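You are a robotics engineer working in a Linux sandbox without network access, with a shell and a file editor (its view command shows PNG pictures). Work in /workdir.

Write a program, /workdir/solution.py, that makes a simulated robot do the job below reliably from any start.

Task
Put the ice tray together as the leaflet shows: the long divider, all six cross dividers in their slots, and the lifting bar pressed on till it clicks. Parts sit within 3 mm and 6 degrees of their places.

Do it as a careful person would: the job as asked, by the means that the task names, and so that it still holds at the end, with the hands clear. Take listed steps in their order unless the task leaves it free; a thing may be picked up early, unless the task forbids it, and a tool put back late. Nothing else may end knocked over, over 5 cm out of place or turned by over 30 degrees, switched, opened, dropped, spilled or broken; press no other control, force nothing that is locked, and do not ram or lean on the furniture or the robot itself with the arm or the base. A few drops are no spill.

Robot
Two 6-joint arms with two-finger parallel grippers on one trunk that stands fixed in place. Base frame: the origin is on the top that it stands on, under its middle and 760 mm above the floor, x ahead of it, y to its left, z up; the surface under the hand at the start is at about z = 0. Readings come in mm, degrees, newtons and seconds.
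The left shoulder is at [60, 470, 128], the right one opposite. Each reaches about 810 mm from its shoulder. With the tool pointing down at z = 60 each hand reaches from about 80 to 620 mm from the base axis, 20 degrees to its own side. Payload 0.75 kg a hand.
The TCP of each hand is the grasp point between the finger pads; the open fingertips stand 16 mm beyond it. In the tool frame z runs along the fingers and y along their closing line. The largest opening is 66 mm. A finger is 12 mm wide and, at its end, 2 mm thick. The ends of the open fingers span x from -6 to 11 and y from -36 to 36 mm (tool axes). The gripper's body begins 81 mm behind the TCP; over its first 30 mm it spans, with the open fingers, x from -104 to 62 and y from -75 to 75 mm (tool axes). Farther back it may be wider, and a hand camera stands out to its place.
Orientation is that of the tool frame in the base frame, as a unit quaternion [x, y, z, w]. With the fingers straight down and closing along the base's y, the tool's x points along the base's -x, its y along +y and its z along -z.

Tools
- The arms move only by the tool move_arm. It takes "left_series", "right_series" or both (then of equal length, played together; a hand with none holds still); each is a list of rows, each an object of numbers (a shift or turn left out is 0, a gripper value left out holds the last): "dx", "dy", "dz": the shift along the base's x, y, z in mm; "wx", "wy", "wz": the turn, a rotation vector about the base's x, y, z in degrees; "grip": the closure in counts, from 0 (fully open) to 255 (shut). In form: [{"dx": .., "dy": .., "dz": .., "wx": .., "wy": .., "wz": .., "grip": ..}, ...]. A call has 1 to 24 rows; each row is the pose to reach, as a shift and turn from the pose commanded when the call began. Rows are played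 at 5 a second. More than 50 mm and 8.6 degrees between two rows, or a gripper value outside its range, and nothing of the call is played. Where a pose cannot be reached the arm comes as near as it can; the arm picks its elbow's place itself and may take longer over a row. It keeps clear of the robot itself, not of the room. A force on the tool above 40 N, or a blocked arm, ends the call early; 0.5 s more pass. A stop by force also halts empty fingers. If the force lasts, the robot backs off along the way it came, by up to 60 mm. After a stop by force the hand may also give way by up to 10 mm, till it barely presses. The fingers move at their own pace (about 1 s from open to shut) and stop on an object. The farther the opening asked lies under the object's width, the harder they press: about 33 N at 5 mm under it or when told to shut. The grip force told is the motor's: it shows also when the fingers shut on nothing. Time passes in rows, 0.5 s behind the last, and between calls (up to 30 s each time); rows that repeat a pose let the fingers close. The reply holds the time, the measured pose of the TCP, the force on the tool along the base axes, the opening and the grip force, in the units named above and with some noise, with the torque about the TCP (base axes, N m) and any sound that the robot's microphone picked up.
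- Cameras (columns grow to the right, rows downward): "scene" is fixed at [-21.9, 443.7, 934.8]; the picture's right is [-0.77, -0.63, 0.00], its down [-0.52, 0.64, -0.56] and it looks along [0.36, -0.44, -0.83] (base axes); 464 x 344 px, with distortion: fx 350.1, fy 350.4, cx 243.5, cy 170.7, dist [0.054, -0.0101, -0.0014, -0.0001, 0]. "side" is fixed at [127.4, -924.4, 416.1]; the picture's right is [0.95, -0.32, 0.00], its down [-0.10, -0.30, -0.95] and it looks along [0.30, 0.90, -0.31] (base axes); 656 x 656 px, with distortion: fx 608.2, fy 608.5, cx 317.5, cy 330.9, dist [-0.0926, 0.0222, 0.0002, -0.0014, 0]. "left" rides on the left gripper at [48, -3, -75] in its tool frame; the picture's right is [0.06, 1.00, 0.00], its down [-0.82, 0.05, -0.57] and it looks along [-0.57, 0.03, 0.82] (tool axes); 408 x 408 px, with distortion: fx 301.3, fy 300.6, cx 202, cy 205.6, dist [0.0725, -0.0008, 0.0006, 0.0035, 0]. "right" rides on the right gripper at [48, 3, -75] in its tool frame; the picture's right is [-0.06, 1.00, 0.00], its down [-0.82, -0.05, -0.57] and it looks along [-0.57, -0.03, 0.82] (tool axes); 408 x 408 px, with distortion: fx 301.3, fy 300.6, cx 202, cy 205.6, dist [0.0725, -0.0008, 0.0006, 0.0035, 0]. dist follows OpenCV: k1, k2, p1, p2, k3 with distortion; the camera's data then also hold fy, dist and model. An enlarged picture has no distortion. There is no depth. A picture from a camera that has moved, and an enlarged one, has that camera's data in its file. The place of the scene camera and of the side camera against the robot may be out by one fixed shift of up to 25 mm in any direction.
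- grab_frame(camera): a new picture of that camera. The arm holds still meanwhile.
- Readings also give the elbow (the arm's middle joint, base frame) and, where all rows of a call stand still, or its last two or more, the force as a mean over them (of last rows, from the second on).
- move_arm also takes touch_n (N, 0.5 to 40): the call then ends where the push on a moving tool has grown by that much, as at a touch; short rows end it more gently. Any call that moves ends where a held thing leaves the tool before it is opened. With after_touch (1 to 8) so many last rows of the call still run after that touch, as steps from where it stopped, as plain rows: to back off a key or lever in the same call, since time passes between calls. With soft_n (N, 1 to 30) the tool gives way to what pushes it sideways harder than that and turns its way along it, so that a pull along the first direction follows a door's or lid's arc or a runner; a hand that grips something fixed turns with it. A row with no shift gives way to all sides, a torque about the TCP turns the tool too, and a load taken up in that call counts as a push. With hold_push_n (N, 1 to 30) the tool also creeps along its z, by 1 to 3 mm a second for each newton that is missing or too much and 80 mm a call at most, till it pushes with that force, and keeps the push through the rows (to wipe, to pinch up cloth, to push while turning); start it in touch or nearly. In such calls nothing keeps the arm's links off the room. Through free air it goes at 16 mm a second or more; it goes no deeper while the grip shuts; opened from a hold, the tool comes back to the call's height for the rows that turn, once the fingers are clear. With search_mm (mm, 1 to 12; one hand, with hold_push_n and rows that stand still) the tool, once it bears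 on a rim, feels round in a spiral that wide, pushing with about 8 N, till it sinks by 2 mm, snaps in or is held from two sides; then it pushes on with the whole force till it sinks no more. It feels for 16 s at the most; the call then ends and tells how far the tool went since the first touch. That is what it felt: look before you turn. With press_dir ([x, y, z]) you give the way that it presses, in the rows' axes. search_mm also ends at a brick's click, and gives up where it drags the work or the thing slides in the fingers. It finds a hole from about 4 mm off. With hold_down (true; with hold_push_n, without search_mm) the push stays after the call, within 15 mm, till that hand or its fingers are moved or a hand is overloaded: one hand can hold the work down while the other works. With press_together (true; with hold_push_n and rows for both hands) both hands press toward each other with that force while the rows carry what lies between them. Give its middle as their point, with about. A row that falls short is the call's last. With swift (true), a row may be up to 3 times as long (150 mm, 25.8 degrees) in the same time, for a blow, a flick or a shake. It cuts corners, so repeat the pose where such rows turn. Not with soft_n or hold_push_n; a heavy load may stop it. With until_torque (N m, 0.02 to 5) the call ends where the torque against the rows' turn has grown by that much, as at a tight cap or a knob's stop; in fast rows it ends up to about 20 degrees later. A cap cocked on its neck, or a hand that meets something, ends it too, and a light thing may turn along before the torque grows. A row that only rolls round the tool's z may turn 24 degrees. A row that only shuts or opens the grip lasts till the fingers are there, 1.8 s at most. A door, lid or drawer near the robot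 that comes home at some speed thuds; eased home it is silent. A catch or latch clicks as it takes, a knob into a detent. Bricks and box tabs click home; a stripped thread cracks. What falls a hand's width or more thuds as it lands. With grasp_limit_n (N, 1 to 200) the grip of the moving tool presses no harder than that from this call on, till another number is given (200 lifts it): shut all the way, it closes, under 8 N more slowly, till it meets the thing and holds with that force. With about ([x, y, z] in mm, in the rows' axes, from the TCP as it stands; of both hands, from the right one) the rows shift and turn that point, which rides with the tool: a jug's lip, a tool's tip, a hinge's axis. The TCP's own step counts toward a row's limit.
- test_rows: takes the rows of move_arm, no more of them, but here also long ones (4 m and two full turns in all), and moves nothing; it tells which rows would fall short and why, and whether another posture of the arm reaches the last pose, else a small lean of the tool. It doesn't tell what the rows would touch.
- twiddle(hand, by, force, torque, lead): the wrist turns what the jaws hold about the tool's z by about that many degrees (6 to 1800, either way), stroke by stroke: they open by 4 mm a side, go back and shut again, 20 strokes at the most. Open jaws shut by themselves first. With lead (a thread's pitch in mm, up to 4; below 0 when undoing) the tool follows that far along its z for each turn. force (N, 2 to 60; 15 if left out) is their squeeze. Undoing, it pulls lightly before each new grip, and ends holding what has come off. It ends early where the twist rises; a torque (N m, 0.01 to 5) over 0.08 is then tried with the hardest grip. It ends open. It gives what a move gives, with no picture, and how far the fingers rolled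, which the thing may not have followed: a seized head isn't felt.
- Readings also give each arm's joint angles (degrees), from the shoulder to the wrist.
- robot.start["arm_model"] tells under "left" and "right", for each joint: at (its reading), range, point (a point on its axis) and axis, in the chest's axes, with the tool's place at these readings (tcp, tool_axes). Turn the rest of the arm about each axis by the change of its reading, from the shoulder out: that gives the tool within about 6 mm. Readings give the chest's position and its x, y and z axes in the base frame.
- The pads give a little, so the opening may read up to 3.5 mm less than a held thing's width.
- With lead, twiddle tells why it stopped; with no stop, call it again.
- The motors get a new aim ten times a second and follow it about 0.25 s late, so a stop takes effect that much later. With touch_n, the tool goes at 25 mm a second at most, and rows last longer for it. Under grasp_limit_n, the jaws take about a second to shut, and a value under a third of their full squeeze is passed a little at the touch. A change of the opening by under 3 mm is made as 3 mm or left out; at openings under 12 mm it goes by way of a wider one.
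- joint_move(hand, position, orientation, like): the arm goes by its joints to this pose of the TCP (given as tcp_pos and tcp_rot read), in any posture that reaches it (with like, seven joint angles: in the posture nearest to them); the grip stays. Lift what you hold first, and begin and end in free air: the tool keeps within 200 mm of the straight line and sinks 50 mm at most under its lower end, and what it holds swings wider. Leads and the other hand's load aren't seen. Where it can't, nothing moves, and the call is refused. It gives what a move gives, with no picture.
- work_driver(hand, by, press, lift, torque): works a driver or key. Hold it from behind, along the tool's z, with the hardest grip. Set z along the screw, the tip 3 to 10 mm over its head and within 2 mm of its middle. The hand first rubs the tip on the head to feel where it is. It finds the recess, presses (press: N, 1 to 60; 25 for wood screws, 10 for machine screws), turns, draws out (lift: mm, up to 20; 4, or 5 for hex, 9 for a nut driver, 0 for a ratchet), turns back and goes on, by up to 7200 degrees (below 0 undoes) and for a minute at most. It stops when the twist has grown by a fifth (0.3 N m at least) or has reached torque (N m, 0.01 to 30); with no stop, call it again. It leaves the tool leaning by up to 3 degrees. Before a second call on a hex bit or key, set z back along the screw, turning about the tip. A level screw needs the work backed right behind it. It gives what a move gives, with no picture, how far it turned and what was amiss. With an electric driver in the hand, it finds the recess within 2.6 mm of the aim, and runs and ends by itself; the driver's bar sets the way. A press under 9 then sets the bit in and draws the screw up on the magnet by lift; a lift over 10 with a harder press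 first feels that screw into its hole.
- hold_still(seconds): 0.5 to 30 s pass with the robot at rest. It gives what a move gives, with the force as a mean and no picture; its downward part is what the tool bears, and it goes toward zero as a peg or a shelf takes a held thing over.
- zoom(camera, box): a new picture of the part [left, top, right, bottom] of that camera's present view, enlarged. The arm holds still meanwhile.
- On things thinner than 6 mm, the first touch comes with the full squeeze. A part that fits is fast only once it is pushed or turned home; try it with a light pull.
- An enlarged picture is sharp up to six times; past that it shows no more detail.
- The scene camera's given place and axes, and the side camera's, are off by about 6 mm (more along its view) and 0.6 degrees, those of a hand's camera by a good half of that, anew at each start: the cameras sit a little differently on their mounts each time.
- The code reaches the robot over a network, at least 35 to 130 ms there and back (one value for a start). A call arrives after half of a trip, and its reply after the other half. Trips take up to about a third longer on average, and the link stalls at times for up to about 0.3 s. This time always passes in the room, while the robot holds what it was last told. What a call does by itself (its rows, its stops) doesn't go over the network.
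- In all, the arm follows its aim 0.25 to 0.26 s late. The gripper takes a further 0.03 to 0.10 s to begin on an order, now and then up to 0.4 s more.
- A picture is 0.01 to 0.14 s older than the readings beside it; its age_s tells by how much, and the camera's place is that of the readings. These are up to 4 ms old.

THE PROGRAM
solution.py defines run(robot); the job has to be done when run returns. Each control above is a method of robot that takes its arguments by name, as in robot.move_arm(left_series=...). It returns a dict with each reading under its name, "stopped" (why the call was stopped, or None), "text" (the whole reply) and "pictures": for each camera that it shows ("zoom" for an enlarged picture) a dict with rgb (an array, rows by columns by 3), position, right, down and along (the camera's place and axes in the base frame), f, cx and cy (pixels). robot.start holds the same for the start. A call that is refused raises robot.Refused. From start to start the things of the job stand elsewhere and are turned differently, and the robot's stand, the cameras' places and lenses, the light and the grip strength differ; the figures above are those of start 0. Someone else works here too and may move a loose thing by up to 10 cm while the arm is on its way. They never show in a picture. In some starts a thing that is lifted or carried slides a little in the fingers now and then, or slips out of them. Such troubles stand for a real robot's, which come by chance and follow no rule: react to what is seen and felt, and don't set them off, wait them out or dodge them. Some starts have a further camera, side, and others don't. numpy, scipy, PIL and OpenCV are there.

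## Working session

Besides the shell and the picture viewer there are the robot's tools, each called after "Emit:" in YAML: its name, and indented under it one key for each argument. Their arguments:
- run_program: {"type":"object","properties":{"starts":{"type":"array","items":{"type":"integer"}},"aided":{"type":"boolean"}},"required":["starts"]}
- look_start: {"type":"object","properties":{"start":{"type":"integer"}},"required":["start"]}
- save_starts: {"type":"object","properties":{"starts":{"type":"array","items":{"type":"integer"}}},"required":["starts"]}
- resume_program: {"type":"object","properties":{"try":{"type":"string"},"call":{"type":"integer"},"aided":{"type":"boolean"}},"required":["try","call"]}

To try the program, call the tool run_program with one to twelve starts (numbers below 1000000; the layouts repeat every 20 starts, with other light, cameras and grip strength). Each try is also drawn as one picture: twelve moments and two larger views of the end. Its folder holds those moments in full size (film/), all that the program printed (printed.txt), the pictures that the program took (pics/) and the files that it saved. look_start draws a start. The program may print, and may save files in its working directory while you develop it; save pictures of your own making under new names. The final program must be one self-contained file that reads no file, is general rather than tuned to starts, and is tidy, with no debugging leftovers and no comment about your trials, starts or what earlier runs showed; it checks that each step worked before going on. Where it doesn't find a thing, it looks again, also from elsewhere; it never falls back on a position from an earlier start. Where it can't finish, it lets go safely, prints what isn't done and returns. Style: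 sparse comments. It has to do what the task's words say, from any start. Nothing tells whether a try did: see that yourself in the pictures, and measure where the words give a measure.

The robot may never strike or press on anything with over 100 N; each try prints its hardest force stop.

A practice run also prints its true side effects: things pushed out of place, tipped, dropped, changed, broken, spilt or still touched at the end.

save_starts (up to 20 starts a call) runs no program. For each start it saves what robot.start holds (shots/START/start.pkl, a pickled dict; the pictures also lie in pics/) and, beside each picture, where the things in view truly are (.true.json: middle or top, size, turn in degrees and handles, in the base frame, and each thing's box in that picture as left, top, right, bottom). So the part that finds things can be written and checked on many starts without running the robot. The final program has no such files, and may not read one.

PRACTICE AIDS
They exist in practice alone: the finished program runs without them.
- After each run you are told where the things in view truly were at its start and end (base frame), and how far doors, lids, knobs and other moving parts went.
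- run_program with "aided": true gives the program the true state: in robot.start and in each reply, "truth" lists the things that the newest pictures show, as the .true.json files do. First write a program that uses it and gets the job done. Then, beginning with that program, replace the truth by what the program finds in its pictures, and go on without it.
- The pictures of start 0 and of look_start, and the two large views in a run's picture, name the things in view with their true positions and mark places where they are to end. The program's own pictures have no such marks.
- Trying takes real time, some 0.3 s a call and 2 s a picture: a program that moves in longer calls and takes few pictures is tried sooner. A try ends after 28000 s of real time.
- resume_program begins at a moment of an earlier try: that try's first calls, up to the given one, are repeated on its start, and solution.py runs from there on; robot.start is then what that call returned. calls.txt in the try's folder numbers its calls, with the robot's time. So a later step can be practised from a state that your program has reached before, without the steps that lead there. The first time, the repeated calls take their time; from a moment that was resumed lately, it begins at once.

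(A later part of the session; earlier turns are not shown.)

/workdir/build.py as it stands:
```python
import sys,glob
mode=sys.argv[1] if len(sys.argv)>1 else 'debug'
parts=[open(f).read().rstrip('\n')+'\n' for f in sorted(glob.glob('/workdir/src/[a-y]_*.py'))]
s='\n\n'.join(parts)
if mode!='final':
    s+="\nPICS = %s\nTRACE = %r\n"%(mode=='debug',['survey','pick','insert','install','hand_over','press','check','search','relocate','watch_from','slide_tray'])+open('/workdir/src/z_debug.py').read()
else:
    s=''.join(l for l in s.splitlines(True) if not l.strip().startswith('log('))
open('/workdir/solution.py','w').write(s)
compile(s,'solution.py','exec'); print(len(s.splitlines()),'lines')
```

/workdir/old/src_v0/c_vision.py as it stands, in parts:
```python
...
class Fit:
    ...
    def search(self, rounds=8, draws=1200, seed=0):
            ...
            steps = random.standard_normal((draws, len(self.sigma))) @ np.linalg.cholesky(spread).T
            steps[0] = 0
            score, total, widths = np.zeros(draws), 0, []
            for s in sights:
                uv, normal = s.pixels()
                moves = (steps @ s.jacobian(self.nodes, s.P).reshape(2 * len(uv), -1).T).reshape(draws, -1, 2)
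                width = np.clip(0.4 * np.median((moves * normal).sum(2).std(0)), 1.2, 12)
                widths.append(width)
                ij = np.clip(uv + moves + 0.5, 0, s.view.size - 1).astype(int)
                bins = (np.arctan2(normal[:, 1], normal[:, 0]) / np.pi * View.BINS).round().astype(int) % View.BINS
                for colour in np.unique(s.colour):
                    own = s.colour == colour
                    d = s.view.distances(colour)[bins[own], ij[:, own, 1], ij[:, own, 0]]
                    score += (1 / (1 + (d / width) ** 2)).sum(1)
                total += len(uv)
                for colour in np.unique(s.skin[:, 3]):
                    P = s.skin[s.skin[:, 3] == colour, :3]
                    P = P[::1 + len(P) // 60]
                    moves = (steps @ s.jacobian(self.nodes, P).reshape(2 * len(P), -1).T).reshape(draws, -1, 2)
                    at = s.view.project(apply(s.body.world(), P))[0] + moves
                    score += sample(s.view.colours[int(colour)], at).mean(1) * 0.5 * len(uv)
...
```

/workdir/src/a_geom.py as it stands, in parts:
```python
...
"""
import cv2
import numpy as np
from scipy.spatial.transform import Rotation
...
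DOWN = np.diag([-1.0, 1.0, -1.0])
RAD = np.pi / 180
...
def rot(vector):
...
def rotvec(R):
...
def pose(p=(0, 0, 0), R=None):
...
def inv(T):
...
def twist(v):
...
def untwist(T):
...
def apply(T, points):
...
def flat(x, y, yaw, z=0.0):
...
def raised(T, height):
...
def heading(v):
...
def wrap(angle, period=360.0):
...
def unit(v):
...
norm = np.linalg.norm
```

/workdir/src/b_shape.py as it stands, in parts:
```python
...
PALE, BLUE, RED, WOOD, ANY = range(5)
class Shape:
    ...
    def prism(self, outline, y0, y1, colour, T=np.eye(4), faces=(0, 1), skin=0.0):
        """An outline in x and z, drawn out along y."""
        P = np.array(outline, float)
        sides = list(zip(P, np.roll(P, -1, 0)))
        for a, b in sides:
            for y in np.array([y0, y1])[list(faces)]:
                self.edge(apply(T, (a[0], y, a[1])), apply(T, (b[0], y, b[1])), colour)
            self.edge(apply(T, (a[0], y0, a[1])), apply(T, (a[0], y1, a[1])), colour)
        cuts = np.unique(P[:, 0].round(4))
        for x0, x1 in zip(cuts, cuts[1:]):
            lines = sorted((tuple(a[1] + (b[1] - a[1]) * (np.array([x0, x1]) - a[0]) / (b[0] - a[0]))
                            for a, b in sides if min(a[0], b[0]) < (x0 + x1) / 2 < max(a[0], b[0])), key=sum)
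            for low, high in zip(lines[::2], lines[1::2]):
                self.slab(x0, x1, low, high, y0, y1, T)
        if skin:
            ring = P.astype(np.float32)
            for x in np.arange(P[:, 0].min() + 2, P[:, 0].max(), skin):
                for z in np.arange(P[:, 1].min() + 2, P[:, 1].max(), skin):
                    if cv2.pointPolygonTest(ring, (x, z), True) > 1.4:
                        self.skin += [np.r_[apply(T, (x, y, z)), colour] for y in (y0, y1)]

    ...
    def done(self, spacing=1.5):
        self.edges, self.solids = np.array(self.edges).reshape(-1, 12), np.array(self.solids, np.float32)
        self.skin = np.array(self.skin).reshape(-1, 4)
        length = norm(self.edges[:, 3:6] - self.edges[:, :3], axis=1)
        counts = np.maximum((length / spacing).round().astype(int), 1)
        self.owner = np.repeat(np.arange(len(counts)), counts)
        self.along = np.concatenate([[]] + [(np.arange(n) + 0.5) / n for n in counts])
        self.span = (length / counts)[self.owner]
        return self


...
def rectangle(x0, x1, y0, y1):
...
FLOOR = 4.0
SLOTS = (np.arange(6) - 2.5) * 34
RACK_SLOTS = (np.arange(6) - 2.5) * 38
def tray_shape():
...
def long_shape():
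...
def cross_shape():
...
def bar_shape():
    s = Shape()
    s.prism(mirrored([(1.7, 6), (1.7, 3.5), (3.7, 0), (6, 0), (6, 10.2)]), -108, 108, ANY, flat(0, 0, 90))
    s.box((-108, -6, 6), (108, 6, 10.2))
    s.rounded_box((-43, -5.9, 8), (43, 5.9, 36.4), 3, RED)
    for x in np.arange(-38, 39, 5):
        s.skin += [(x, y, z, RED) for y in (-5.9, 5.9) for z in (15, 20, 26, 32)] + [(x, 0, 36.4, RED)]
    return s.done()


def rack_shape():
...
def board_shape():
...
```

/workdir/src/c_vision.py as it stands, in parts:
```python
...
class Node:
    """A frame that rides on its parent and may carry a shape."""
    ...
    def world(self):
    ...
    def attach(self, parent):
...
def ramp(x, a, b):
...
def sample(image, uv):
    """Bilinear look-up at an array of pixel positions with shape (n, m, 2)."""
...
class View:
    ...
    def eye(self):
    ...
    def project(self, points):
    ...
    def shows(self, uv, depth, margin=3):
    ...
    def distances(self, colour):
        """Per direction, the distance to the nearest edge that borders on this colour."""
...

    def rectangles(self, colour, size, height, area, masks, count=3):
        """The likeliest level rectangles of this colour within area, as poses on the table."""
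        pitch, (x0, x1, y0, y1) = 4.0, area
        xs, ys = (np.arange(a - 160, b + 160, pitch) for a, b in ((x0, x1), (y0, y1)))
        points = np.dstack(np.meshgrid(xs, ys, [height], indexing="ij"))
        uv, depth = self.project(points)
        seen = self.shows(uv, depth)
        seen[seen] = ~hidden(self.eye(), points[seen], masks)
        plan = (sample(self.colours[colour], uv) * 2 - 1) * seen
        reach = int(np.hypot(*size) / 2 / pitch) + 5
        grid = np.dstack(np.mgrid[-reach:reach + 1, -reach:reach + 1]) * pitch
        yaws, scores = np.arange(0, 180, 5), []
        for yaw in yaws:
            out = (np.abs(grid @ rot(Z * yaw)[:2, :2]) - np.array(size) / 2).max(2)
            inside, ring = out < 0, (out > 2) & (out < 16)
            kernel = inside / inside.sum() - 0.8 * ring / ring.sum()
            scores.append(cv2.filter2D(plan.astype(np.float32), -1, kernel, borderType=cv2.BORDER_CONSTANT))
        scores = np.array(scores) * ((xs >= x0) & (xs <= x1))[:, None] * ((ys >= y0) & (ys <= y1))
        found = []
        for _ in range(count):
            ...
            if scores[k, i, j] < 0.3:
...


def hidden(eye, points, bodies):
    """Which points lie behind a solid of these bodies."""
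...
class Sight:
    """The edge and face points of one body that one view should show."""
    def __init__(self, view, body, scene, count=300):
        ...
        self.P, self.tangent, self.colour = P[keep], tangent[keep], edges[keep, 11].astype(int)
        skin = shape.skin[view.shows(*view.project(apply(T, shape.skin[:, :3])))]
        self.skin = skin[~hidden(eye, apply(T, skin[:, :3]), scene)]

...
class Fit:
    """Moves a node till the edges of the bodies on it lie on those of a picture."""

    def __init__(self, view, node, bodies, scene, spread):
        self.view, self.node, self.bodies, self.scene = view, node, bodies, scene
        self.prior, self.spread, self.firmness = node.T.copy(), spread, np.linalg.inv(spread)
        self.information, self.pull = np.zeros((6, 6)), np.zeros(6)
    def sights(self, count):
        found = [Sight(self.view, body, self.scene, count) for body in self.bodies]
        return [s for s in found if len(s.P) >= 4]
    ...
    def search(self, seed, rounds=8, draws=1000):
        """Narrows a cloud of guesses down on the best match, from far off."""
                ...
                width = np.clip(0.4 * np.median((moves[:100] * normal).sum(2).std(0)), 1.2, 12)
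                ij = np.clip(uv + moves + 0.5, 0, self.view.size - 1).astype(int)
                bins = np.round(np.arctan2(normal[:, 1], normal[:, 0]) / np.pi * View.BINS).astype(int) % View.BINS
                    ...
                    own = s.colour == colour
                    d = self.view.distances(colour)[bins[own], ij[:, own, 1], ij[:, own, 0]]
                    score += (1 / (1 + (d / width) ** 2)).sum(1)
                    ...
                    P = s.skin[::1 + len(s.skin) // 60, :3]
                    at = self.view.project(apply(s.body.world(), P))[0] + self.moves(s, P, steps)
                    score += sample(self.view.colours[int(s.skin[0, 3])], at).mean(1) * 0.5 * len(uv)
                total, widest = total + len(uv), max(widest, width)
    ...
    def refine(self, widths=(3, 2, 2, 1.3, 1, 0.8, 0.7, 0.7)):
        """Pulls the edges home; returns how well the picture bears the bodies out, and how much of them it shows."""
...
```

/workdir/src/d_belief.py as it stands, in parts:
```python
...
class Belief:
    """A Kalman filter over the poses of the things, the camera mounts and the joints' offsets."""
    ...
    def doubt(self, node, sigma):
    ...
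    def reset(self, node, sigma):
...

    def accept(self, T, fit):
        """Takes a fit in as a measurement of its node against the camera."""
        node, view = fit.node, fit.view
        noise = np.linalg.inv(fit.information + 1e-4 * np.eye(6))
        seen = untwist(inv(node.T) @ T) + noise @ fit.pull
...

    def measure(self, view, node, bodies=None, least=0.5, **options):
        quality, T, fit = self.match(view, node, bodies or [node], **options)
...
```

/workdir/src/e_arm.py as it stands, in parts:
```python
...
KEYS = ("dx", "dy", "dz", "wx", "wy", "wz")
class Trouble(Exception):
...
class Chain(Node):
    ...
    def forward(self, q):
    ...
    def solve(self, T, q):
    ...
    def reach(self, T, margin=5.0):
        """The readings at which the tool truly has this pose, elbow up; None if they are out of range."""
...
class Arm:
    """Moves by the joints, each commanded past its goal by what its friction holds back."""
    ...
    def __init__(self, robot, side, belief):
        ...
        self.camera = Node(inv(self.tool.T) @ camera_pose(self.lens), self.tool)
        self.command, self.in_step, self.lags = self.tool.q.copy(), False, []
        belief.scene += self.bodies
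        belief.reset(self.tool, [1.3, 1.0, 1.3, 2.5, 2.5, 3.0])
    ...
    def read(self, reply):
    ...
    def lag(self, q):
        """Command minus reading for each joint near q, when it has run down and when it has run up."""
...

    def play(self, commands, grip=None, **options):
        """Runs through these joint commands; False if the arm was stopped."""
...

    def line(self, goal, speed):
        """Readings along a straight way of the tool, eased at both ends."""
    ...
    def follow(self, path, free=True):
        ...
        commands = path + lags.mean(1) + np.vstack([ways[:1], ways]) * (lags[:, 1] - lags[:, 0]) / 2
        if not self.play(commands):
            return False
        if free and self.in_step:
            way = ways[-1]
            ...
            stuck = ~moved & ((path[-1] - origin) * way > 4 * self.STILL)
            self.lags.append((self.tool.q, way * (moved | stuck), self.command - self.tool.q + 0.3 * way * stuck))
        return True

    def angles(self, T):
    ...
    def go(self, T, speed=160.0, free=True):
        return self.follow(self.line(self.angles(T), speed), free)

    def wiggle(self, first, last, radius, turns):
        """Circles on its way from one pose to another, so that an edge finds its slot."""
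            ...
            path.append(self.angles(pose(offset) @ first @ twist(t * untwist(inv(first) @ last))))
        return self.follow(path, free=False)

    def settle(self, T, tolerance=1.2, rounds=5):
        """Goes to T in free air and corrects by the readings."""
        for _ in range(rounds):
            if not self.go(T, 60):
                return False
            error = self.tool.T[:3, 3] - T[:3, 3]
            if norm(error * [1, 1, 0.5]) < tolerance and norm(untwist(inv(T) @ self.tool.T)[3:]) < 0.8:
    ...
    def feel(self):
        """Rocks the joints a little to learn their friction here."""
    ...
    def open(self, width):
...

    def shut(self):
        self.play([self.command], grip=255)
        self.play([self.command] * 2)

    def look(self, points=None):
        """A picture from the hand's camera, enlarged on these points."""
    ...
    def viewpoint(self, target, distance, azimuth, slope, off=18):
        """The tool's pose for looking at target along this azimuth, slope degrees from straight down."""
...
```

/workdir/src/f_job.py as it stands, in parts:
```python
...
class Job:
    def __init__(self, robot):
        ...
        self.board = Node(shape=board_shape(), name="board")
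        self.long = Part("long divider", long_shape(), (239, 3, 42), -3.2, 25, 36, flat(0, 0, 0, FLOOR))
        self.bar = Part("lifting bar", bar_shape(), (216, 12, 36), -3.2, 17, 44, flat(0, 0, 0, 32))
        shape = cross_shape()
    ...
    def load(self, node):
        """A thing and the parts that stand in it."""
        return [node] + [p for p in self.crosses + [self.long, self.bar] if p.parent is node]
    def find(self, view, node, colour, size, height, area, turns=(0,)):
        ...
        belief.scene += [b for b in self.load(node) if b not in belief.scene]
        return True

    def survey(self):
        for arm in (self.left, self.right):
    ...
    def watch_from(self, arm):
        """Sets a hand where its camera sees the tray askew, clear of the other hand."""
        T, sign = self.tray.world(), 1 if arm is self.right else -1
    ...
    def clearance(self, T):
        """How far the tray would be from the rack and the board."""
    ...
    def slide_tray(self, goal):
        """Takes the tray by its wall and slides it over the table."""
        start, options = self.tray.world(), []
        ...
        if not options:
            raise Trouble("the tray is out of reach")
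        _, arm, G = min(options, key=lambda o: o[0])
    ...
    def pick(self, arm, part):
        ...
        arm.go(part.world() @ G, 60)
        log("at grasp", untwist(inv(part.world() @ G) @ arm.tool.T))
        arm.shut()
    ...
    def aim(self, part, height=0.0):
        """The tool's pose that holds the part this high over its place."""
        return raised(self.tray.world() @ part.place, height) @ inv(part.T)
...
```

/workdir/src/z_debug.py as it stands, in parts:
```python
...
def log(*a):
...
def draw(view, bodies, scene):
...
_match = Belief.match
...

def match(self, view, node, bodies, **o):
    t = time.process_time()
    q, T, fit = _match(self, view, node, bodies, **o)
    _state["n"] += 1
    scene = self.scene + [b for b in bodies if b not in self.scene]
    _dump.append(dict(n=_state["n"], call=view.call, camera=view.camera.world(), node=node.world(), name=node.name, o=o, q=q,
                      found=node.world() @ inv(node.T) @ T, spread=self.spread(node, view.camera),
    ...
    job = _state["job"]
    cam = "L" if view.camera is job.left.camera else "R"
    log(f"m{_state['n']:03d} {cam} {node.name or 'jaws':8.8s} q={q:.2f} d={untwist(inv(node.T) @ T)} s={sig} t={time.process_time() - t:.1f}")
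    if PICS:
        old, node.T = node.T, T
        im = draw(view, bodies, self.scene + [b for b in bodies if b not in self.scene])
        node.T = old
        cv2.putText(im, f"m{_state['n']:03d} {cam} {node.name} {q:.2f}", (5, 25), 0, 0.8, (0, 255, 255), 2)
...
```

View /tmp/m.png

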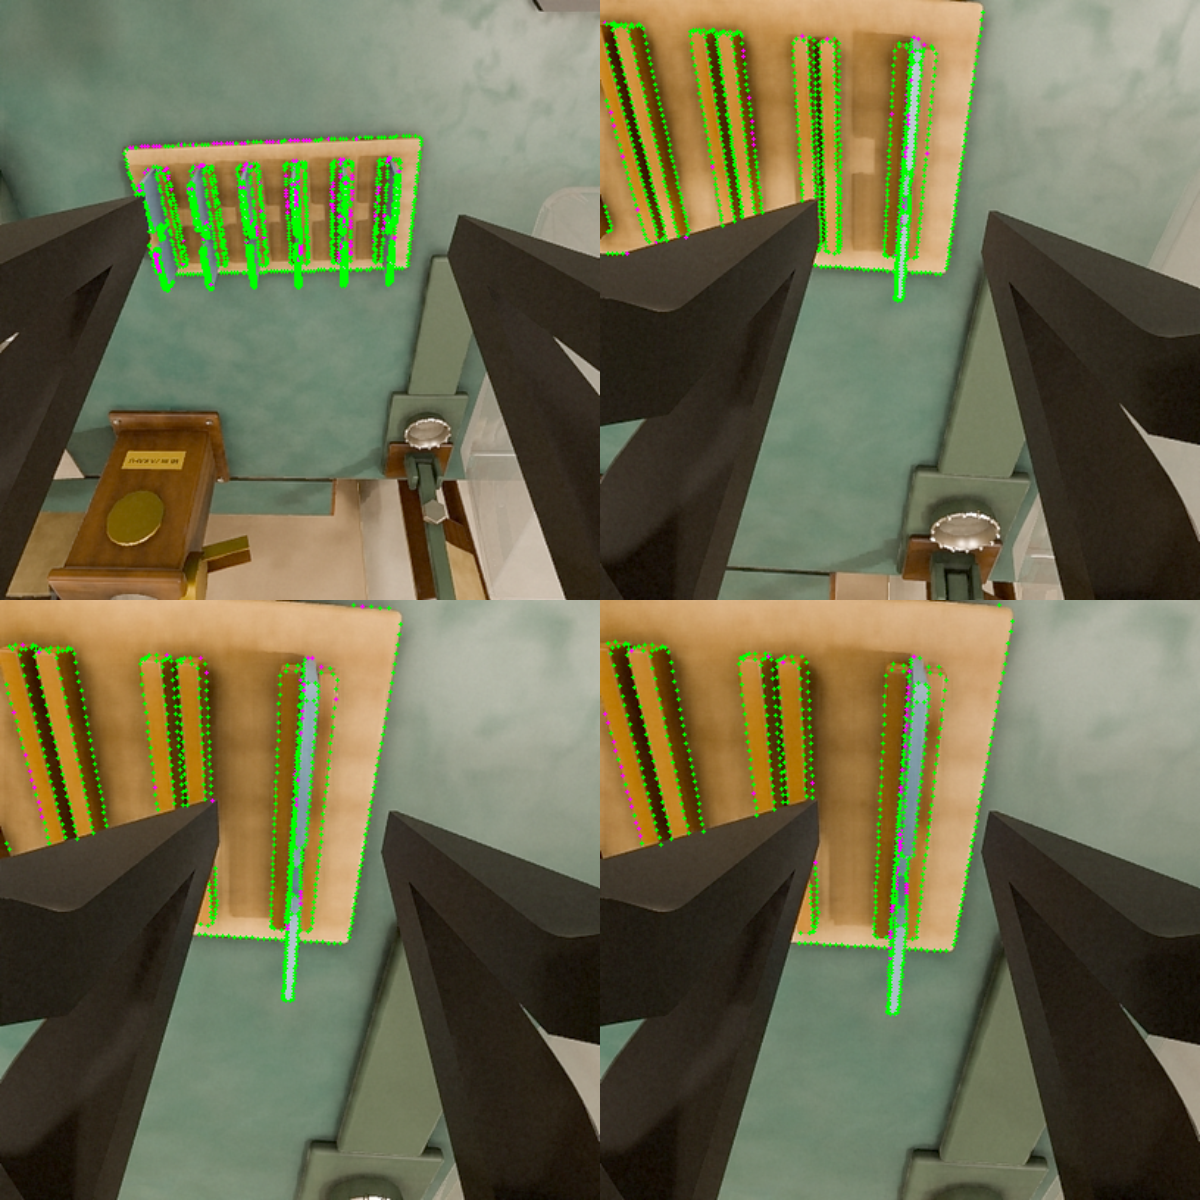

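```bash
cd /workdir && mkdir -p old && cp -r src old/src_016 && python3 - <<'E'
import re
def sub(f,a,b,n=1):
    s=open(f).read(); assert s.count(a)>=1,(f,a); open(f,'w').write(s.replace(a,b) if n==0 else s.replace(a,b,n))
f='src/b_shape.py'
sub(f,"self.skin += [np.r_[apply(T, (x, y, z)), colour] for y in (y0, y1)]","self.skin += [(x, y0, z, colour, *-Y), (x, y1, z, colour, *Y)]")
sub(f,"np.array(self.skin).reshape(-1, 4)","np.array(self.skin).reshape(-1, 7)")
sub(f,"""        s.skin += [(x, y, z, RED) for y in (-5.9, 5.9) for z in (15, 20, 26, 32)] + [(x, 0, 36.4, RED)]""",
"""        s.skin += [(x, 5.9 * k, z, RED, *Y * k) for k in (1, -1) for z in (15, 20, 26, 32)] + [(x, 0, 36.4, RED, *Z)]""")
f='src/c_vision.py'
sub(f,"""        skin = shape.skin[view.shows(*view.project(apply(T, shape.skin[:, :3])))]
""","""        facing = (unit(apply(inv(T), eye) - shape.skin[:, :3]) * shape.skin[:, 4:]).sum(1) > 0.25
        skin = shape.skin[facing & view.shows(*view.project(apply(T, shape.skin[:, :3])))]
""")
sub(f,'''    """Moves a node till the edges of the bodies on it lie on those of a picture."""

    def __init__(self, view, node, bodies, scene, spread):
        self.view, self.node, self.bodies, self.scene = view, node, bodies, scene
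''','''    """Moves a node till the edges of the bodies on it lie on those of the pictures."""

    def __init__(self, views, node, bodies, scene, spread):
        self.views, self.node, self.bodies, self.scene = views, node, bodies, scene
''')
sub(f,"found = [Sight(self.view, body, self.scene, count) for body in self.bodies]","found = [Sight(view, body, self.scene, count) for view in self.views for body in self.bodies]")
sub(f,"ij = np.clip(uv + moves + 0.5, 0, self.view.size - 1)","ij = np.clip(uv + moves + 0.5, 0, s.view.size - 1)")
sub(f,"d = self.view.distances(colour)","d = s.view.distances(colour)")
sub(f,"at = self.view.project(apply(s.body.world(), P))[0] + self.moves(s, P, steps)","at = s.view.project(apply(s.body.world(), P))[0] + self.moves(s, P, steps)")
sub(f,"score += sample(self.view.colours[int(s.skin[0, 3])], at)","score += sample(s.view.colours[int(s.skin[0, 3])], at)")
sub(f,"""        seen[seen] = ~hidden(self.eye(), points[seen], masks)
""","""        seen[seen] = ~hidden(self.eye(), 1.3 * points[seen] - 0.3 * self.eye(), masks)
""")
sub(f,'''def hidden(eye, points, bodies):''','''def clearance(points, bodies):
    """About how far these points keep from the solids of the bodies and from the table."""
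    gaps = [points[:, 2].min()]
    for body in bodies:
        planes = body.shape.solids
        gaps.append((planes[..., :3] @ apply(inv(body.world()), points).T + planes[..., 3:]).max(1).min())
    return min(gaps)


def hidden(eye, points, bodies):''')
f='src/d_belief.py'
s=open(f).read()
a=s.index("    def match("); b=s.index("    def accept(")
s=s[:a]+'''    def match(self, views, node, bodies, good=0.8, tries=3, slack=0.0):
        """The best fit of the bodies in the pictures: its quality, the node's pose and the fit."""
        spread = 2 * self.spread(node, views[0].camera) + np.diag(np.square(np.array([1, 1, 1, .3, .3, .3]) + slack))
        scene = self.scene + [b for b in bodies if b not in self.scene]
        prior, best = node.T, (-1.0, node.T, None)
        for seed in range(tries + 1):
            fit = Fit(views, node, bodies, scene, spread)
            if seed:
                fit.search(seed)
            quality, count = fit.refine()
            away = fit.offset()
            quality = quality * ramp(count, 10, 40) - 0.004 * min(away @ fit.firmness @ away, 100)
            if quality > best[0]:
                best = quality, node.T, fit
            node.T = prior
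            if seed and best[0] > good:
                break
        return best

'''+s[b:]
s=s.replace("node, view = fit.node, fit.view\n","node, view = fit.node, fit.views[0]\n")
a=s.index("    def measure(")
s=s[:a]+'''    def measure(self, view, node, bodies=None, slack=None):
        """Updates the node from a picture; slack is how far it may have been shifted unnoticed."""
        bodies = bodies or [node]
        best = self.match([view], node, bodies)
        if best[0] < 0.62 and slack is not None:
            wider = self.match([view], node, bodies, tries=5, slack=slack)
            if wider[0] > max(0.6, best[0] + 0.1):
                best = wider
                self.doubt(node, slack)
        if best[0] >= 0.5:
            self.accept(*best[1:])
        return best[0] >= 0.5
'''
open(f,'w').write(s)

f='src/e_arm.py'
s=open(f).read()
a=s.index("    def play("); b=s.index("    def line(")
s=s[:a]+'''    def play(self, commands, grip=None):
        """Runs through these joint commands."""
        path = [self.command]
        for q in commands:
            step = untwist(inv(self.tool.forward(path[-1])) @ self.tool.forward(q))
            path += list(np.linspace(path[-1], q, 2 + int(max(norm(step[:3]) / 45, norm(step[3:]) / 7.8)))[1:])
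        for k in range(1, len(path), 24):
            start, rows = self.tool.forward(self.command), []
            for T in map(self.tool.forward, path[k:k + 24]):
                step = np.r_[T[:3, 3] - start[:3, 3], rotvec(T[:3, :3] @ start[:3, :3].T)]
                rows.append(dict(zip(KEYS, map(float, step)), **({} if grip is None else {"grip": grip})))
            self.command = path[k:k + 24][-1]
            self.check(self.robot.move_arm(**{self.side + "_series": rows}))

    def check(self, reply):
        self.read(reply)
        self.in_step &= not reply["stopped"]
        self.heard += str(reply.get("heard", ""))
        if reply["stopped"]:
            self.command = self.tool.q + self.lag(self.tool.q).mean(0)
            raise Trouble(f"the {self.side} arm was stopped ({reply['stopped']})")

    def resume(self):
        """In free air: makes the command known again after a stop."""
        if not self.in_step:
            T, self.in_step = self.tool.forward(self.command), True
            self.check(self.robot.joint_move(hand=self.side, position=T[:3, 3].tolist(),
                                             orientation=Rotation.from_matrix(T[:3, :3]).as_quat().tolist(),
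                                             like=np.insert(self.command, 2, 0).tolist()))

'''+s[b:]
s=s.replace("""        if not self.play(commands):
            return False
        if free""","""        self.play(commands)
        if free""").replace("""0.3 * way * stuck))
        return True
""","""0.3 * way * stuck))
""").replace("""        return self.follow(self.line(self.angles(T), speed), free)""","""        self.follow(self.line(self.angles(T), speed), free)""").replace("        return self.follow(path, free=False)","        self.follow(path, free=False)").replace("""            if not self.go(T, 60):
                return False
""","""            self.go(T, 60)
""").replace("""                break
        return True
""","""                break
""").replace("""        self.command, self.in_step, self.lags = self.tool.q.copy(), False, []
""","""        self.command, self.in_step, self.lags, self.heard = self.tool.q.copy(), False, [], ""
""").replace("""    def shut(self):
        self.play([self.command], grip=255)
        self.play([self.command] * 2)
""","""    def shut(self, width):
        \"\"\"Grips a thing of this width.\"\"\"
        self.play([self.command], grip=255)
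        self.play([self.command] * 2)
        log("gap", self.gap, width, self.reply[self.side + "_grip_force"])
        if not max(1.0, width - 3.5) < self.gap < width + 2.5:
            raise Trouble(f"the {self.side} hand did not get the grip it meant")
""")
open(f,'w').write(s)
E
cat > src/f_scene.py <<'E'
# ---------------------------------------------------------------- the things

TURNED = flat(0, 0, 180)
PAD = 3.2  # the middle of the finger pads lies this far along the tool's x
TIP = 16.0


def corners(T, low, high):
    return apply(T, np.stack(np.meshgrid(*zip(low, high)), -1).reshape(-1, 3))


def back(T, distance):
    return T @ pose(-Z * distance)


class Thing(Node):
    """Something on the table, with its size and the patch of colour that it shows from above."""

    def __init__(self, name, shape, size, colour, patch):
        super().__init__(shape=shape, name=name)
        self.size, self.colour, self.patch = np.array(size, float), colour, patch

    def outline(self):
        return corners(self.world(), self.size * [-0.5, -0.5, 0], self.size * [0.5, 0.5, 1])

    def middle(self):
        return apply(self.world(), Z * self.size[2] / 2)


class Part(Thing):
    """A piece to be fitted.

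    It is carried by its faces, at x = hold with the fingertips at z = tip; lying flat, it is taken
    by its edges at one of the pairs (x, height) in edges. It meets the tray entry above its place.
    """

    def __init__(self, name, shape, size, colour, patch, hold, tip, edges, entry):
        super().__init__(name, shape, size, colour, patch)
        self.hold, self.tip, self.edges, self.entry = hold, tip, edges, entry
        self.place, self.lost = np.eye(4), False

    def face_grasps(self):
        G = pose((PAD - self.hold, 0, self.tip + TIP), DOWN)
        return [Grasp(turn @ G, self.size[1], self.size[2] - self.tip) for turn in (np.eye(4), TURNED)]

    def edge_grasps(self):
        half, grasps = self.size[1] / 2, []
        for rank, (x, height) in enumerate(self.edges):
            for a, b, c in itertools.product((1, -1), repeat=3):
                R = np.array([np.cross(b * Z, c * Y), b * Z, c * Y]).T
                tip = np.array([a * x, c * min(half, 3), height / 2])
                grasps.append(Grasp(pose(tip - R @ (PAD, 0, TIP), R), height, half + min(half, 3), 1 + rank))
        return grasps


class Grasp:
    """The tool's pose in a part's frame, the width between the fingers and how deep they reach."""

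    def __init__(self, T, width, depth, rank=0):
        self.T, self.width, self.depth, self.rank = T, width, depth, rank
        self.opening = width + 13
        closing = np.abs(T[:3, 1])
        self.free = np.r_[1 - closing, closing]  # the ways in which the part can slide between the pads

    def hull(self):
        """Points on the fingers, open and shut, and on the gripper's body, in the part's frame."""
        points = [corners(self.T, (-104, -75, -111), (62, 75, -81))]
        for z, gap in itertools.product((TIP - 3, 8, 0, -10, -25, -40), (self.width, self.opening)):
            wide, thick = 5 + 0.225 * (TIP - z), 1.8 + 0.325 * (TIP - z)
            for y in (gap / 2, gap / 2 + thick):
                points.append(corners(self.T, (PAD - wide, -y, z), (PAD + wide, y, z)))
        return np.vstack(points)


class Scene:
    """What stands on the table, and the ways of looking at it."""

    def __init__(self, robot):
        self.belief = Belief()
        self.arms = self.left, self.right = [Arm(robot, side, self.belief) for side in ("left", "right")]
        self.tray = Thing("tray", tray_shape(), (246, 102, 36), PALE, (243, 99, 34))
        self.rack = Thing("rack", rack_shape(), (240, 120, 22), WOOD, (240, 120, 10))
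        self.board = Thing("board", board_shape(), (260, 120, 22), WOOD, (260, 120, 10))
        self.fixtures = [self.board, self.rack, self.tray]
        self.long = Part("long divider", long_shape(), (239, 3, 42), PALE, (239, 34, 10), 0, 17, [(34, 34)], 32)
        self.crosses = [Part(f"cross divider {k + 1}", cross_shape(), (95, 3, 47.7), BLUE, (95, 44, 15),
                             19.2, 25.7, [(33, 47.7)], 34) for k in range(6)]
        self.bar = Part("lifting bar", bar_shape(), (216, 12, 36.4), RED, (86, 20, 20), 0, 19,
                        [(34, 36.4), (56, 10.2), (78, 10.2), (100, 10.2)], 20)
        self.parts = [self.long] + self.crosses + [self.bar]
        self.long.parent, self.long.T = self.board, flat(0, 30, 0, 10)
        for cross, x in zip(self.crosses, RACK_SLOTS):
            cross.parent, cross.T = self.rack, flat(x, 0, 90, 10)
        self.bar.lost = True

    def other(self, arm):
        return self.left if arm is self.right else self.right

    def held(self, arm):
        return next((part for part in self.parts if part.parent is arm.tool), None)

    def load(self, thing):
        """A thing and the parts that stand in it."""
        return [thing] + [part for part in self.parts if part.parent is thing]

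    def obstacles(self, part):
        return [b for b in self.belief.scene if b is not part and isinstance(b, Thing)]

    def show(self, things, present=True):
        self.belief.scene = [b for b in self.belief.scene if b not in things] + things * present

    def see(self, view, thing):
        """Updates the tray, the rack or the board from a picture."""
        self.belief.doubt(thing, [0.5, 0.5, 0, 0, 0, 0.2])
        return self.belief.measure(view, thing, self.load(thing), np.array([10, 10, 0, 0, 0, 4]))

    def see_nearest(self, view, point):
        """Ties a picture to the nearest known thing, which steadies the camera's pose."""
        known = [t for t in self.fixtures if t in self.belief.scene]
        return self.see(view, min(known, key=lambda t: norm(t.middle() - point)))

    def look_down(self, point, azimuth=0):
        """An overview from a free hand above this point."""
        arm = self.left if point[1] > 0 else self.right
        arm = self.other(arm) if self.held(arm) else arm
        for turn, slope in itertools.product((0, 35, 70), (20, 38)):
            place = arm.viewpoint((point[0], point[1], 0), 420, azimuth + turn * (1 if arm is self.right else -1), slope, 20)
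            if arm.tool.reach(place) is not None and self.apart(arm, place):
                arm.go(place)
                arm.open(66)
                return arm, arm.look()
        return arm, None

    def apart(self, arm, place):
        return norm(back(place, 80)[:3, 3] - back(self.other(arm).tool.T, 80)[:3, 3]) > 250

    def places(self, first):
        """Where to look for a thing: at first, from two sides, and then all over the table."""
        spots = sorted(([290, y] for y in (-300, -150, 0, 150, 300)), key=lambda p: norm(p - first[:2]))
        return [(first, 0), (first, 40)] + [(spot, 0) for spot in spots]

    def area(self, point):
        return max(point[0] - 190, 90), min(point[0] + 190, 480), point[1] - 190, point[1] + 190

    def find(self, thing, first):
        """Looks for the tray, the rack or the board."""
        belief, load = self.belief, self.load(thing)
        self.show(load, False)
        for point, azimuth in self.places(first):
            _, view = self.look_down(point, azimuth)
            if view is None:
                continue
            found = [(0.0,)]
            for guess in view.rectangles(thing.colour, thing.patch, self.area(point), self.left.bodies + self.right.bodies):
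                for turn in (0, 180) if thing is self.board else (0,):
                    thing.T = guess @ flat(0, 0, turn)
                    belief.reset(thing, [7, 7, 0.3, 0.05, 0.05, 3])
                    found.append(belief.match([view], thing, load, tries=2) + (thing.T,))
                if max(f[0] for f in found) > 0.75:
                    break
            quality, *best = max(found, key=lambda f: f[0])
            if quality > 0.62:
                thing.T = best[2]
                belief.accept(*best[:2])
                return self.show(load)
        raise Trouble(f"the {thing.name} is not to be seen")

    def locate(self, part):
        """Looks for a loose part, however it lies."""
        first, best = part.middle(), (0.0,)
        part.attach(None)
        self.show([part], False)
        for point, azimuth in self.places(first):
            arm, view = self.look_down(point, azimuth)
            if view is None:
                continue
            self.see_nearest(view, np.r_[point[:2], 0])
            masks = [b for b in self.belief.scene if getattr(b, "colour", part.colour) == part.colour]
            for guess in view.rectangles(part.colour, part.patch, self.area(point), masks, 2):
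                best = max(best, self.inspect(arm, part, guess), key=lambda f: f[0])
                if best[0] > 0.62:
                    part.T, part.lost = best[1], False
                    self.belief.reset(part, [1.5, 1.5, 1.5, 2, 1, 1])
                    return self.show([part])
        raise Trouble(f"the {part.name} is not to be seen")

    def inspect(self, arm, part, guess):
        """Fits the part to two close pictures of a patch of its colour; gives the quality and the pose."""
        centre, views = raised(guess, part.patch[2]), []
        for turns in ((35, 215, 0, 180, 70, 250), (145, 325, 110, 290)):
            for turn in turns:
                place = arm.viewpoint(centre[:3, 3], 290, heading(guess[:3, 0]) + turn, 38, 24)
                q = arm.tool.reach(place)
                if q is not None and abs(q[5]) < 150 and self.apart(arm, place):
                    arm.go(place)
                    views.append(arm.look())
                    self.see_nearest(views[-1], centre[:3, 3])
                    views[-1].camera = Node(arm.camera.world())
                    break
        best = 0.0, guess
        for roll in (0, 70, -70, 110, -110) if views else ():
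            part.T = centre @ pose(R=rot(X * roll)) @ pose(-Z * 0.55 * part.size[2])
            self.belief.reset(part, [6, 7, 7, 10, 5, 3])
            best = max(best, self.belief.match(views, part, [part], tries=2)[:2], key=lambda f: f[0])
        log("inspect", round(best[0], 2), best[1][:3, 3], "up", best[1][:3, 2] * 10, heading(best[1][:3, 0]))
        return best

    def tray_outline(self):
        return corners(self.tray.world(), (-130, -55, 0), (130, 55, 60))

    def watch_from(self, arm):
        """Sets a hand where its camera sees the tray askew, clear of the other hand."""
        T, sign = self.tray.world(), 1 if arm is self.right else -1
        azimuths = sorted(sign * np.arange(45, 101, 5),
                          key=lambda a: abs(a - 70 * sign) / 200 - abs(np.sin(2 * RAD * (a - heading(T[:3, 0])))))
        places = [arm.viewpoint(apply(T, (0, 0, 35)), 390, azimuth, 53, 21) for azimuth in azimuths]
        places = [place for place in places if arm.tool.reach(place) is not None]
        if not places:
            raise Trouble("there is no place to watch the tray from")
        if norm(untwist(inv(arm.tool.T) @ places[0])) > 35:
            arm.go(places[0])
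        if arm.gap < 60 and not self.held(arm):
            arm.open(66)

    def check_tray(self, arm):
        """Makes sure where the tray stands."""
        self.watch_from(arm)
        if not self.see(arm.look(self.tray_outline()), self.tray):
            self.watch_from(self.other(arm))
            self.find(self.tray, self.tray.middle())
            self.watch_from(arm)
            self.see(arm.look(self.tray_outline()), self.tray)

    def survey(self):
        for arm in self.arms:
            arm.resume()
            self.belief.measure(arm.look(), arm.jaws, arm.fingers)
        self.find(self.board, np.array([280, -310]))
        self.find(self.rack, np.array([280, 270]))
        self.find(self.tray, np.array([300, 0]))
        self.bar.T = self.board.world()
E
cat > src/g_job.py <<'E'
# ---------------------------------------------------------------- the job

class Job(Scene):
    def __init__(self, robot):
        super().__init__(robot)
        self.tray_home, self.done = None, []

    def stretch(self, poses):
        """For tray poses (x, y, yaw), how far from a shoulder its farthest slot lies."""
        axis = SLOTS[-1] * np.c_[np.cos(poses[:, 2] * RAD), np.sin(poses[:, 2] * RAD)]
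        return np.max([norm(poses[:, :2] + k * axis - arm.tool.points[0, :2], axis=1)
                       for arm in self.arms for k in (1, -1)], axis=0)

    def room(self, start, goal):
        """Whether the tray can slide from start to goal without meeting anything."""
        ring = np.array(rectangle(-123, 123, -51, 51))
        rim = np.c_[np.linspace(ring, np.roll(ring, 1, 0), 12).reshape(-1, 2), np.zeros(48)]
        things = [t for t in self.obstacles(self.tray) if t.parent is None]
        gaps = []
        for p in np.linspace(start, goal, 9):
            points = apply(flat(*p), rim)
            gaps.append(min((np.abs(apply(inv(t.world()), points))[:, :2] - t.size[:2] / 2).max(1).min() for t in things))
        return min(gaps) > min(8, gaps[0] - 1, gaps[-1] - 1), gaps[-1]

    def tray_now(self):
        return np.array([*self.tray.T[:2, 3], heading(self.tray.T[:3, 0])])

    def bring_tray(self):
        """Slides the tray to the nearest pose in which both hands reach all its slots upright."""
        now = self.tray_now()
        if self.stretch(now[None])[0] < 562:
            return
        moves = np.mgrid[-200:201:10, -200:201:10, -90:91:6].reshape(3, -1).T
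        goals = now + moves[np.argsort(norm(moves * [1, 1, 1.3], axis=1))]
        for goal in goals[(self.stretch(goals) < 548) & (goals[:, 0] > 235)]:
            free, gap = self.room(now, goal)
            if free and gap > 15:
                self.tray_home = now if self.tray_home is None else self.tray_home
                return self.slide_tray(flat(*goal))
        raise Trouble("there is no room to bring the tray within reach")

    def return_tray(self):
        if self.tray_home is not None:
            now = self.tray_now()
            goal = now + np.r_[self.tray_home[:2] - now[:2], wrap(self.tray_home[2] - now[2], 180)]
            if self.room(now, goal)[0]:
                self.slide_tray(flat(*goal))

    def slide_tray(self, goal):
        """Takes the tray by its wall and slides it over the table."""
        start, options = self.tray.world(), []
        for arm, side, turn in itertools.product(self.arms, *[(np.eye(4), TURNED)] * 2):
            G = side @ flat(0, 49.5, 0) @ turn @ pose((PAD, 0, 39), DOWN)
            ends = [arm.tool.reach(raised(T @ G, 60)) for T in (start, goal)]
            if all(q is not None for q in ends) and abs(ends[0][5] - ends[1][5]) < 150 and not self.held(arm):
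                options.append((max(abs(q[5]) / 10 - q[2] for q in ends), arm, G))
        if not options:
            raise Trouble("the tray is out of reach")
        _, arm, G = min(options, key=lambda o: o[0])
        watcher = self.other(arm)
        self.watch_from(watcher)
        arm.open(24)
        arm.go(raised(start @ G, 100))
        arm.feel()
        for height in (55, 26):
            arm.settle(raised(self.tray.world() @ G, height))
            if not any([self.see(watcher.look(self.tray_outline()), self.tray), self.see(arm.look(), self.tray)]):
                raise Trouble("the tray is not where it was")
        arm.settle(raised(self.tray.world() @ G, 20))
        arm.go(self.tray.world() @ G, 60)
        arm.shut(3)
        held = inv(arm.tool.T) @ self.tray.world()
        arm.go(goal @ G, 70, free=False)
        T = arm.tool.T @ held
        self.tray.T = flat(T[0, 3], T[1, 3], heading(T[:3, 0]))
        self.belief.reset(self.tray, [4, 4, 0.3, 0.05, 0.05, 3])
        arm.open(24)
        arm.go(raised(arm.tool.T, 100), 100, free=False)
        self.see(arm.look(), self.tray)
        self.check_tray(watcher)

    def meeting(self, giver, part, grasp):
        """Where a part held by its edges can be passed on: its pose and the other hand's grasp."""
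        sign = 1 if giver is self.right else -1
        taken = min(part.face_grasps(), key=lambda g: g.T[0, 0] * grasp.T[0, 3])
        up, across = unit(np.array([0, sign, 1])), unit(np.array([0, sign, -1])) * grasp.T[1, 2]
        for x, y in itertools.product((280, 240, 320), (0, -50, -100)):
            T = pose((x, y * sign, 160), np.array([np.cross(across, up), across, up]).T)
            if all(arm.tool.reach(back(T @ g.T, d)) is not None
                   for arm, g in ((giver, grasp), (self.other(giver), taken)) for d in (0, 110)):
                return T, taken
        return None

    def choose(self, part):
        """The hand and the grasp that take the part with most room to spare."""
        T, options = part.world(), []
        for grasp in part.face_grasps() + part.edge_grasps():
            tool = T @ grasp.T
            lean = np.degrees(np.arccos(-tool[2, 2].clip(-1, 1)))
            if lean > 50:
                continue
            room = clearance(apply(T, grasp.hull()), self.obstacles(part))
            for arm in self.arms:
                ends = [arm.tool.reach(back(tool, d)) for d in (0, 90)]
                if all(q is not None for q in ends) and (not grasp.rank or self.meeting(arm, part, grasp)):
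                    cost = 3 * grasp.rank - 5 * min(room, 2.5) + lean / 20 + abs(ends[0][5]) / 200
                    options.append((cost + norm(tool[:3, 3] - arm.tool.points[0]) / 200, arm, grasp, room))
        if not options:
            raise Trouble(f"the {part.name} is out of reach")
        log("grasp", *[(o[1].side, o[2].rank, o[2].T[:3, 3], round(o[3], 1)) for o in sorted(options, key=lambda o: o[0])[:3]])
        return min(options, key=lambda o: o[0])[1:3]

    def see_part(self, arm, part):
        """Updates a part that is about to be taken from the hand's own picture."""
        view, belief = arm.look(), self.belief
        seen = part.parent in self.fixtures and self.see(view, part.parent)
        if part.parent is None:
            self.see_nearest(view, part.middle())
        if not belief.measure(view, part, slack=np.array([4, 3, 3, 5, 4, 2])) and not seen:
            raise Trouble(f"the {part.name} is not where it was")

    def take(self, arm, part, grasp):
        """Closes in on the part along the fingers and grips it."""
        arm.open(min(66, grasp.width + 33))
        arm.go(back(part.world() @ grasp.T, 90))
        arm.feel()
        self.see_part(arm, part)
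        for distance in (grasp.depth + 14, grasp.depth + 6):
            arm.settle(back(part.world() @ grasp.T, distance))
            self.see_part(arm, part)
        arm.open(grasp.opening)
        arm.settle(back(part.world() @ grasp.T, grasp.depth + 3))
        arm.go(part.world() @ grasp.T, 60)
        log("at grasp", untwist(inv(part.world() @ grasp.T) @ arm.tool.T))
        arm.shut(grasp.width)
        offset = untwist(grasp.T @ inv(arm.tool.T) @ part.world())
        part.parent, part.T = arm.tool, inv(grasp.T) @ twist(offset * grasp.free)
        self.belief.reset(part, 0.35 + grasp.free * [1.2, 1.2, 1.2, 0, 0.7, 0.7] + [0, 0, 0, 3 * bool(grasp.rank), 0, 0])

    def see_held(self, view, part, grasp):
        self.belief.doubt(part, 0.12 + grasp.free * [1.5, 1.5, 2.5, 0, 1.5, 1.5])
        return self.belief.measure(view, part, slack=1 + grasp.free * [6, 6, 8, 0, 10, 10])

    def pick(self, part):
        """Gets the part into a hand, held by its faces; gives that hand and its grasp."""
        if part.lost:
            self.locate(part)
        elif part.parent is not self.tray:
            self.belief.reset(part, [1.5, 0.3, 0.2, 1.5, 0.1, 0.3])
        arm, grasp = self.choose(part)
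        self.watch_from(self.other(arm))
        self.take(arm, part, grasp)
        arm.go(raised(arm.tool.T, 25), 50, free=False)
        arm.go(raised(arm.tool.T, 65))
        self.see_held(arm.look(), part, grasp)
        log("in hand", untwist(grasp.T @ part.T))
        return self.hand_over(arm, part, grasp) if grasp.rank else (arm, grasp)

    def hand_over(self, giver, part, grasp):
        taker = self.other(giver)
        T, taken = self.meeting(giver, part, grasp)
        giver.go(T @ inv(part.T), 120)
        self.see_held(giver.look(), part, grasp)
        log("in hand", untwist(grasp.T @ part.T))
        self.take(taker, part, taken)
        giver.open(grasp.opening)
        giver.go(back(giver.tool.T, 90), 80, free=False)
        self.watch_from(giver)
        self.see_held(taker.look(), part, taken)
        log("in hand", untwist(taken.T @ part.T))
        return taker, taken

    def aim(self, part, height):
        """The tool's pose that holds the part this high over its place."""
        return raised(self.tray.world() @ part.place, height) @ inv(part.T)

    def error(self, part):
        return untwist(inv(self.tray.world() @ part.place) @ part.world())

    def watch(self, arm, part, grasp):
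        """Both cameras look at the tray and the part in the hand; gives how far it is from its place."""
        views = self.other(arm).look(np.vstack([self.tray_outline(), part.outline()])), arm.look()
        seen = np.array([(self.see(view, self.tray), self.see_held(view, part, grasp)) for view in views])
        log("error", self.error(part))
        if not seen.any(0).all():
            raise Trouble(f"the tray or the {part.name} is not where it was")
        return self.error(part)

    def insert(self, arm, part, grasp):
        options = []
        for part.place in (part.place, part.place @ TURNED):
            q = arm.tool.reach(self.aim(part, 40))
            options += [] if q is None else [(abs(q[5] - arm.tool.q[5]) + abs(q[5]), part.place)]
        if not options:
            raise Trouble(f"the place of the {part.name} is out of reach")
        part.place, entry = min(options, key=lambda o: o[0])[1], part.entry
        arm.go(self.aim(part, entry + 55))
        arm.feel()
        arm.settle(self.aim(part, entry + 22))
        self.watch(arm, part, grasp)
        for _ in range(3):
            arm.settle(self.aim(part, entry + 6), 0.8)
            error = self.watch(arm, part, grasp)
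            if norm(error[:2]) < 1.2 and norm(error[3:]) < 1:
                break
        for top, low in ((entry + 1, entry - 8), (8, 1)) if part is self.bar else ((entry + 1, entry - 14),):
            arm.wiggle(self.aim(part, top), self.aim(part, low), 1.5, (top - low) // 4 + 1)
            error = self.watch(arm, part, grasp)
            if error[2] > low + 6.5 or norm(error[3:]) > 3:
                raise Trouble(f"the {part.name} caught on its way in")
        arm.go(self.aim(part, -2), 40, free=False)
        if not self.in_place(self.watch(arm, part, grasp)):
            raise Trouble(f"the {part.name} did not go home")

    def in_place(self, error):
        return norm(error[:3]) < 2.8 and norm(error[3:]) < 4

    def press(self, arm):
        """Leans on the bar, harder step by step, till it clicks."""
        rest, start = arm.command, arm.tool.T[2, 3]
        for depth in range(12, 60, 6):
            if "snap" in arm.heard or arm.force[2] > 31 or start - arm.tool.T[2, 3] > 12:
                break
            arm.play([arm.tool.solve(raised(arm.tool.forward(rest), -depth), rest)] * 2)
            log("press", depth, arm.force, round(start - arm.tool.T[2, 3], 1), arm.heard)
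        arm.play(np.linspace(arm.command, rest, 4)[1:])
        if "snap" not in arm.heard:
            raise Trouble("the lifting bar did not click")

    def release(self, arm, part):
        arm.open(part.size[1] + 14)
        part.parent, part.T = self.tray, part.place
        self.belief.reset(part, [0.5, 0.5, 2, 1, 1, 0.3])
        arm.go(raised(arm.tool.T, 30), 60, free=False)
        arm.go(raised(arm.tool.T, 60))
        seen = False
        for view in (self.other(arm).look(self.tray_outline()), arm.look()):
            self.see(view, self.tray)
            seen |= self.belief.measure(view, part)
        log("seated", seen, self.error(part))
        if not (seen and self.in_place(self.error(part))):
            raise Trouble(f"the {part.name} is not in its place")

    def install(self, part):
        arm, grasp = self.pick(part)
        arm.heard = ""
        self.insert(arm, part, grasp)
        if part is self.bar:
            self.press(arm)
            self.watch(arm, part, grasp)
        self.release(arm, part)
        self.done.append(part)

    def plan(self):
        """Gives each part its place; the cross dividers go in from one end."""
        self.long.place, self.bar.place = flat(0, 0, 0, FLOOR), flat(0, 0, 0, 32)
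        crosses = sorted(self.crosses, key=lambda c: norm(c.middle() - self.tray.middle()))
        watcher = self.right if crosses[0].middle()[1] > 0 else self.left
        self.watch_from(watcher)
        near = np.sign(apply(inv(self.tray.world()), watcher.tool.T[:3, 3])[0])
        for cross, x in zip(crosses, -near * SLOTS):
            cross.place = flat(x, 0, 90, FLOOR)
        return [self.long] + crosses + [self.bar]


def run(robot):
    job = Job(robot)
    job.survey()
    job.check_tray(job.left)
    job.bring_tray()
    parts = job.plan()
    for part in parts if FULL else [parts[0], parts[-1]]:
        job.install(part)
    job.return_tray()
    for arm in job.arms:
        job.watch_from(arm)


FULL = False
E
rm src/f_job.py
python3 - <<'E'
def sub(f,a,b,n=1):
    s=open(f).read(); assert s.count(a)>=1,(f,a); open(f,'w').write(s.replace(a,b) if n==0 else s.replace(a,b,n))
sub('/workdir/src/a_geom.py','import cv2\n','import itertools\n\nimport cv2\n')
f='/workdir/src/c_vision.py'
sub(f,'''    def rectangles(self, colour, size, height, area, masks, count=3):
        """The likeliest level rectangles of this colour within area, as poses on the table."""
        pitch, (x0, x1, y0, y1) = 4.0, area
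''','''    def rectangles(self, colour, patch, area, masks, count=3):
        """The likeliest level patches (length, width, height) of this colour within area, as poses on the table."""
        pitch, (x0, x1, y0, y1), (*size, height) = 4.0, area, patch
''')
f='/workdir/src/z_debug.py'
sub(f,"def match(self, view, node, bodies, **o):\n    t = time.process_time()\n    q, T, fit = _match(self, view, node, bodies, **o)\n","def match(self, views, node, bodies, **o):\n    t = time.process_time()\n    view = views[0]\n    q, T, fit = _match(self, views, node, bodies, **o)\n")
sub(f,"call=view.call, camera=view.camera.world(),","call=view.call, camera=view.camera.world(), views=[(v.call, v.camera.world()) for v in views],")
sub(f,'''cam = "L" if view.camera is job.left.camera else "R"''','''cam = "L" if view.camera is job.left.camera else "R" if view.camera is job.right.camera else "F"''')
sub(f,"        im = draw(view, bodies, self.scene + [b for b in bodies if b not in self.scene])\n","        im = np.hstack([draw(v, bodies, self.scene + [b for b in bodies if b not in self.scene]) for v in views])\n")
sub(f,'''{node.name or 'jaws':8.8s} q=''','''{node.name or 'jaws':8.8s} {'W' if 'slack' in o else ''}q=''')
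sub('/workdir/build.py',"['survey','pick','insert','install','hand_over','press','check','search','relocate','watch_from','slide_tray']","['survey','pick','insert','hand_over','press','find','locate','recover','set_down','slide_tray','release']")
E
cd /workdir && python3 build.py debug
```

```text
1524 lines
```

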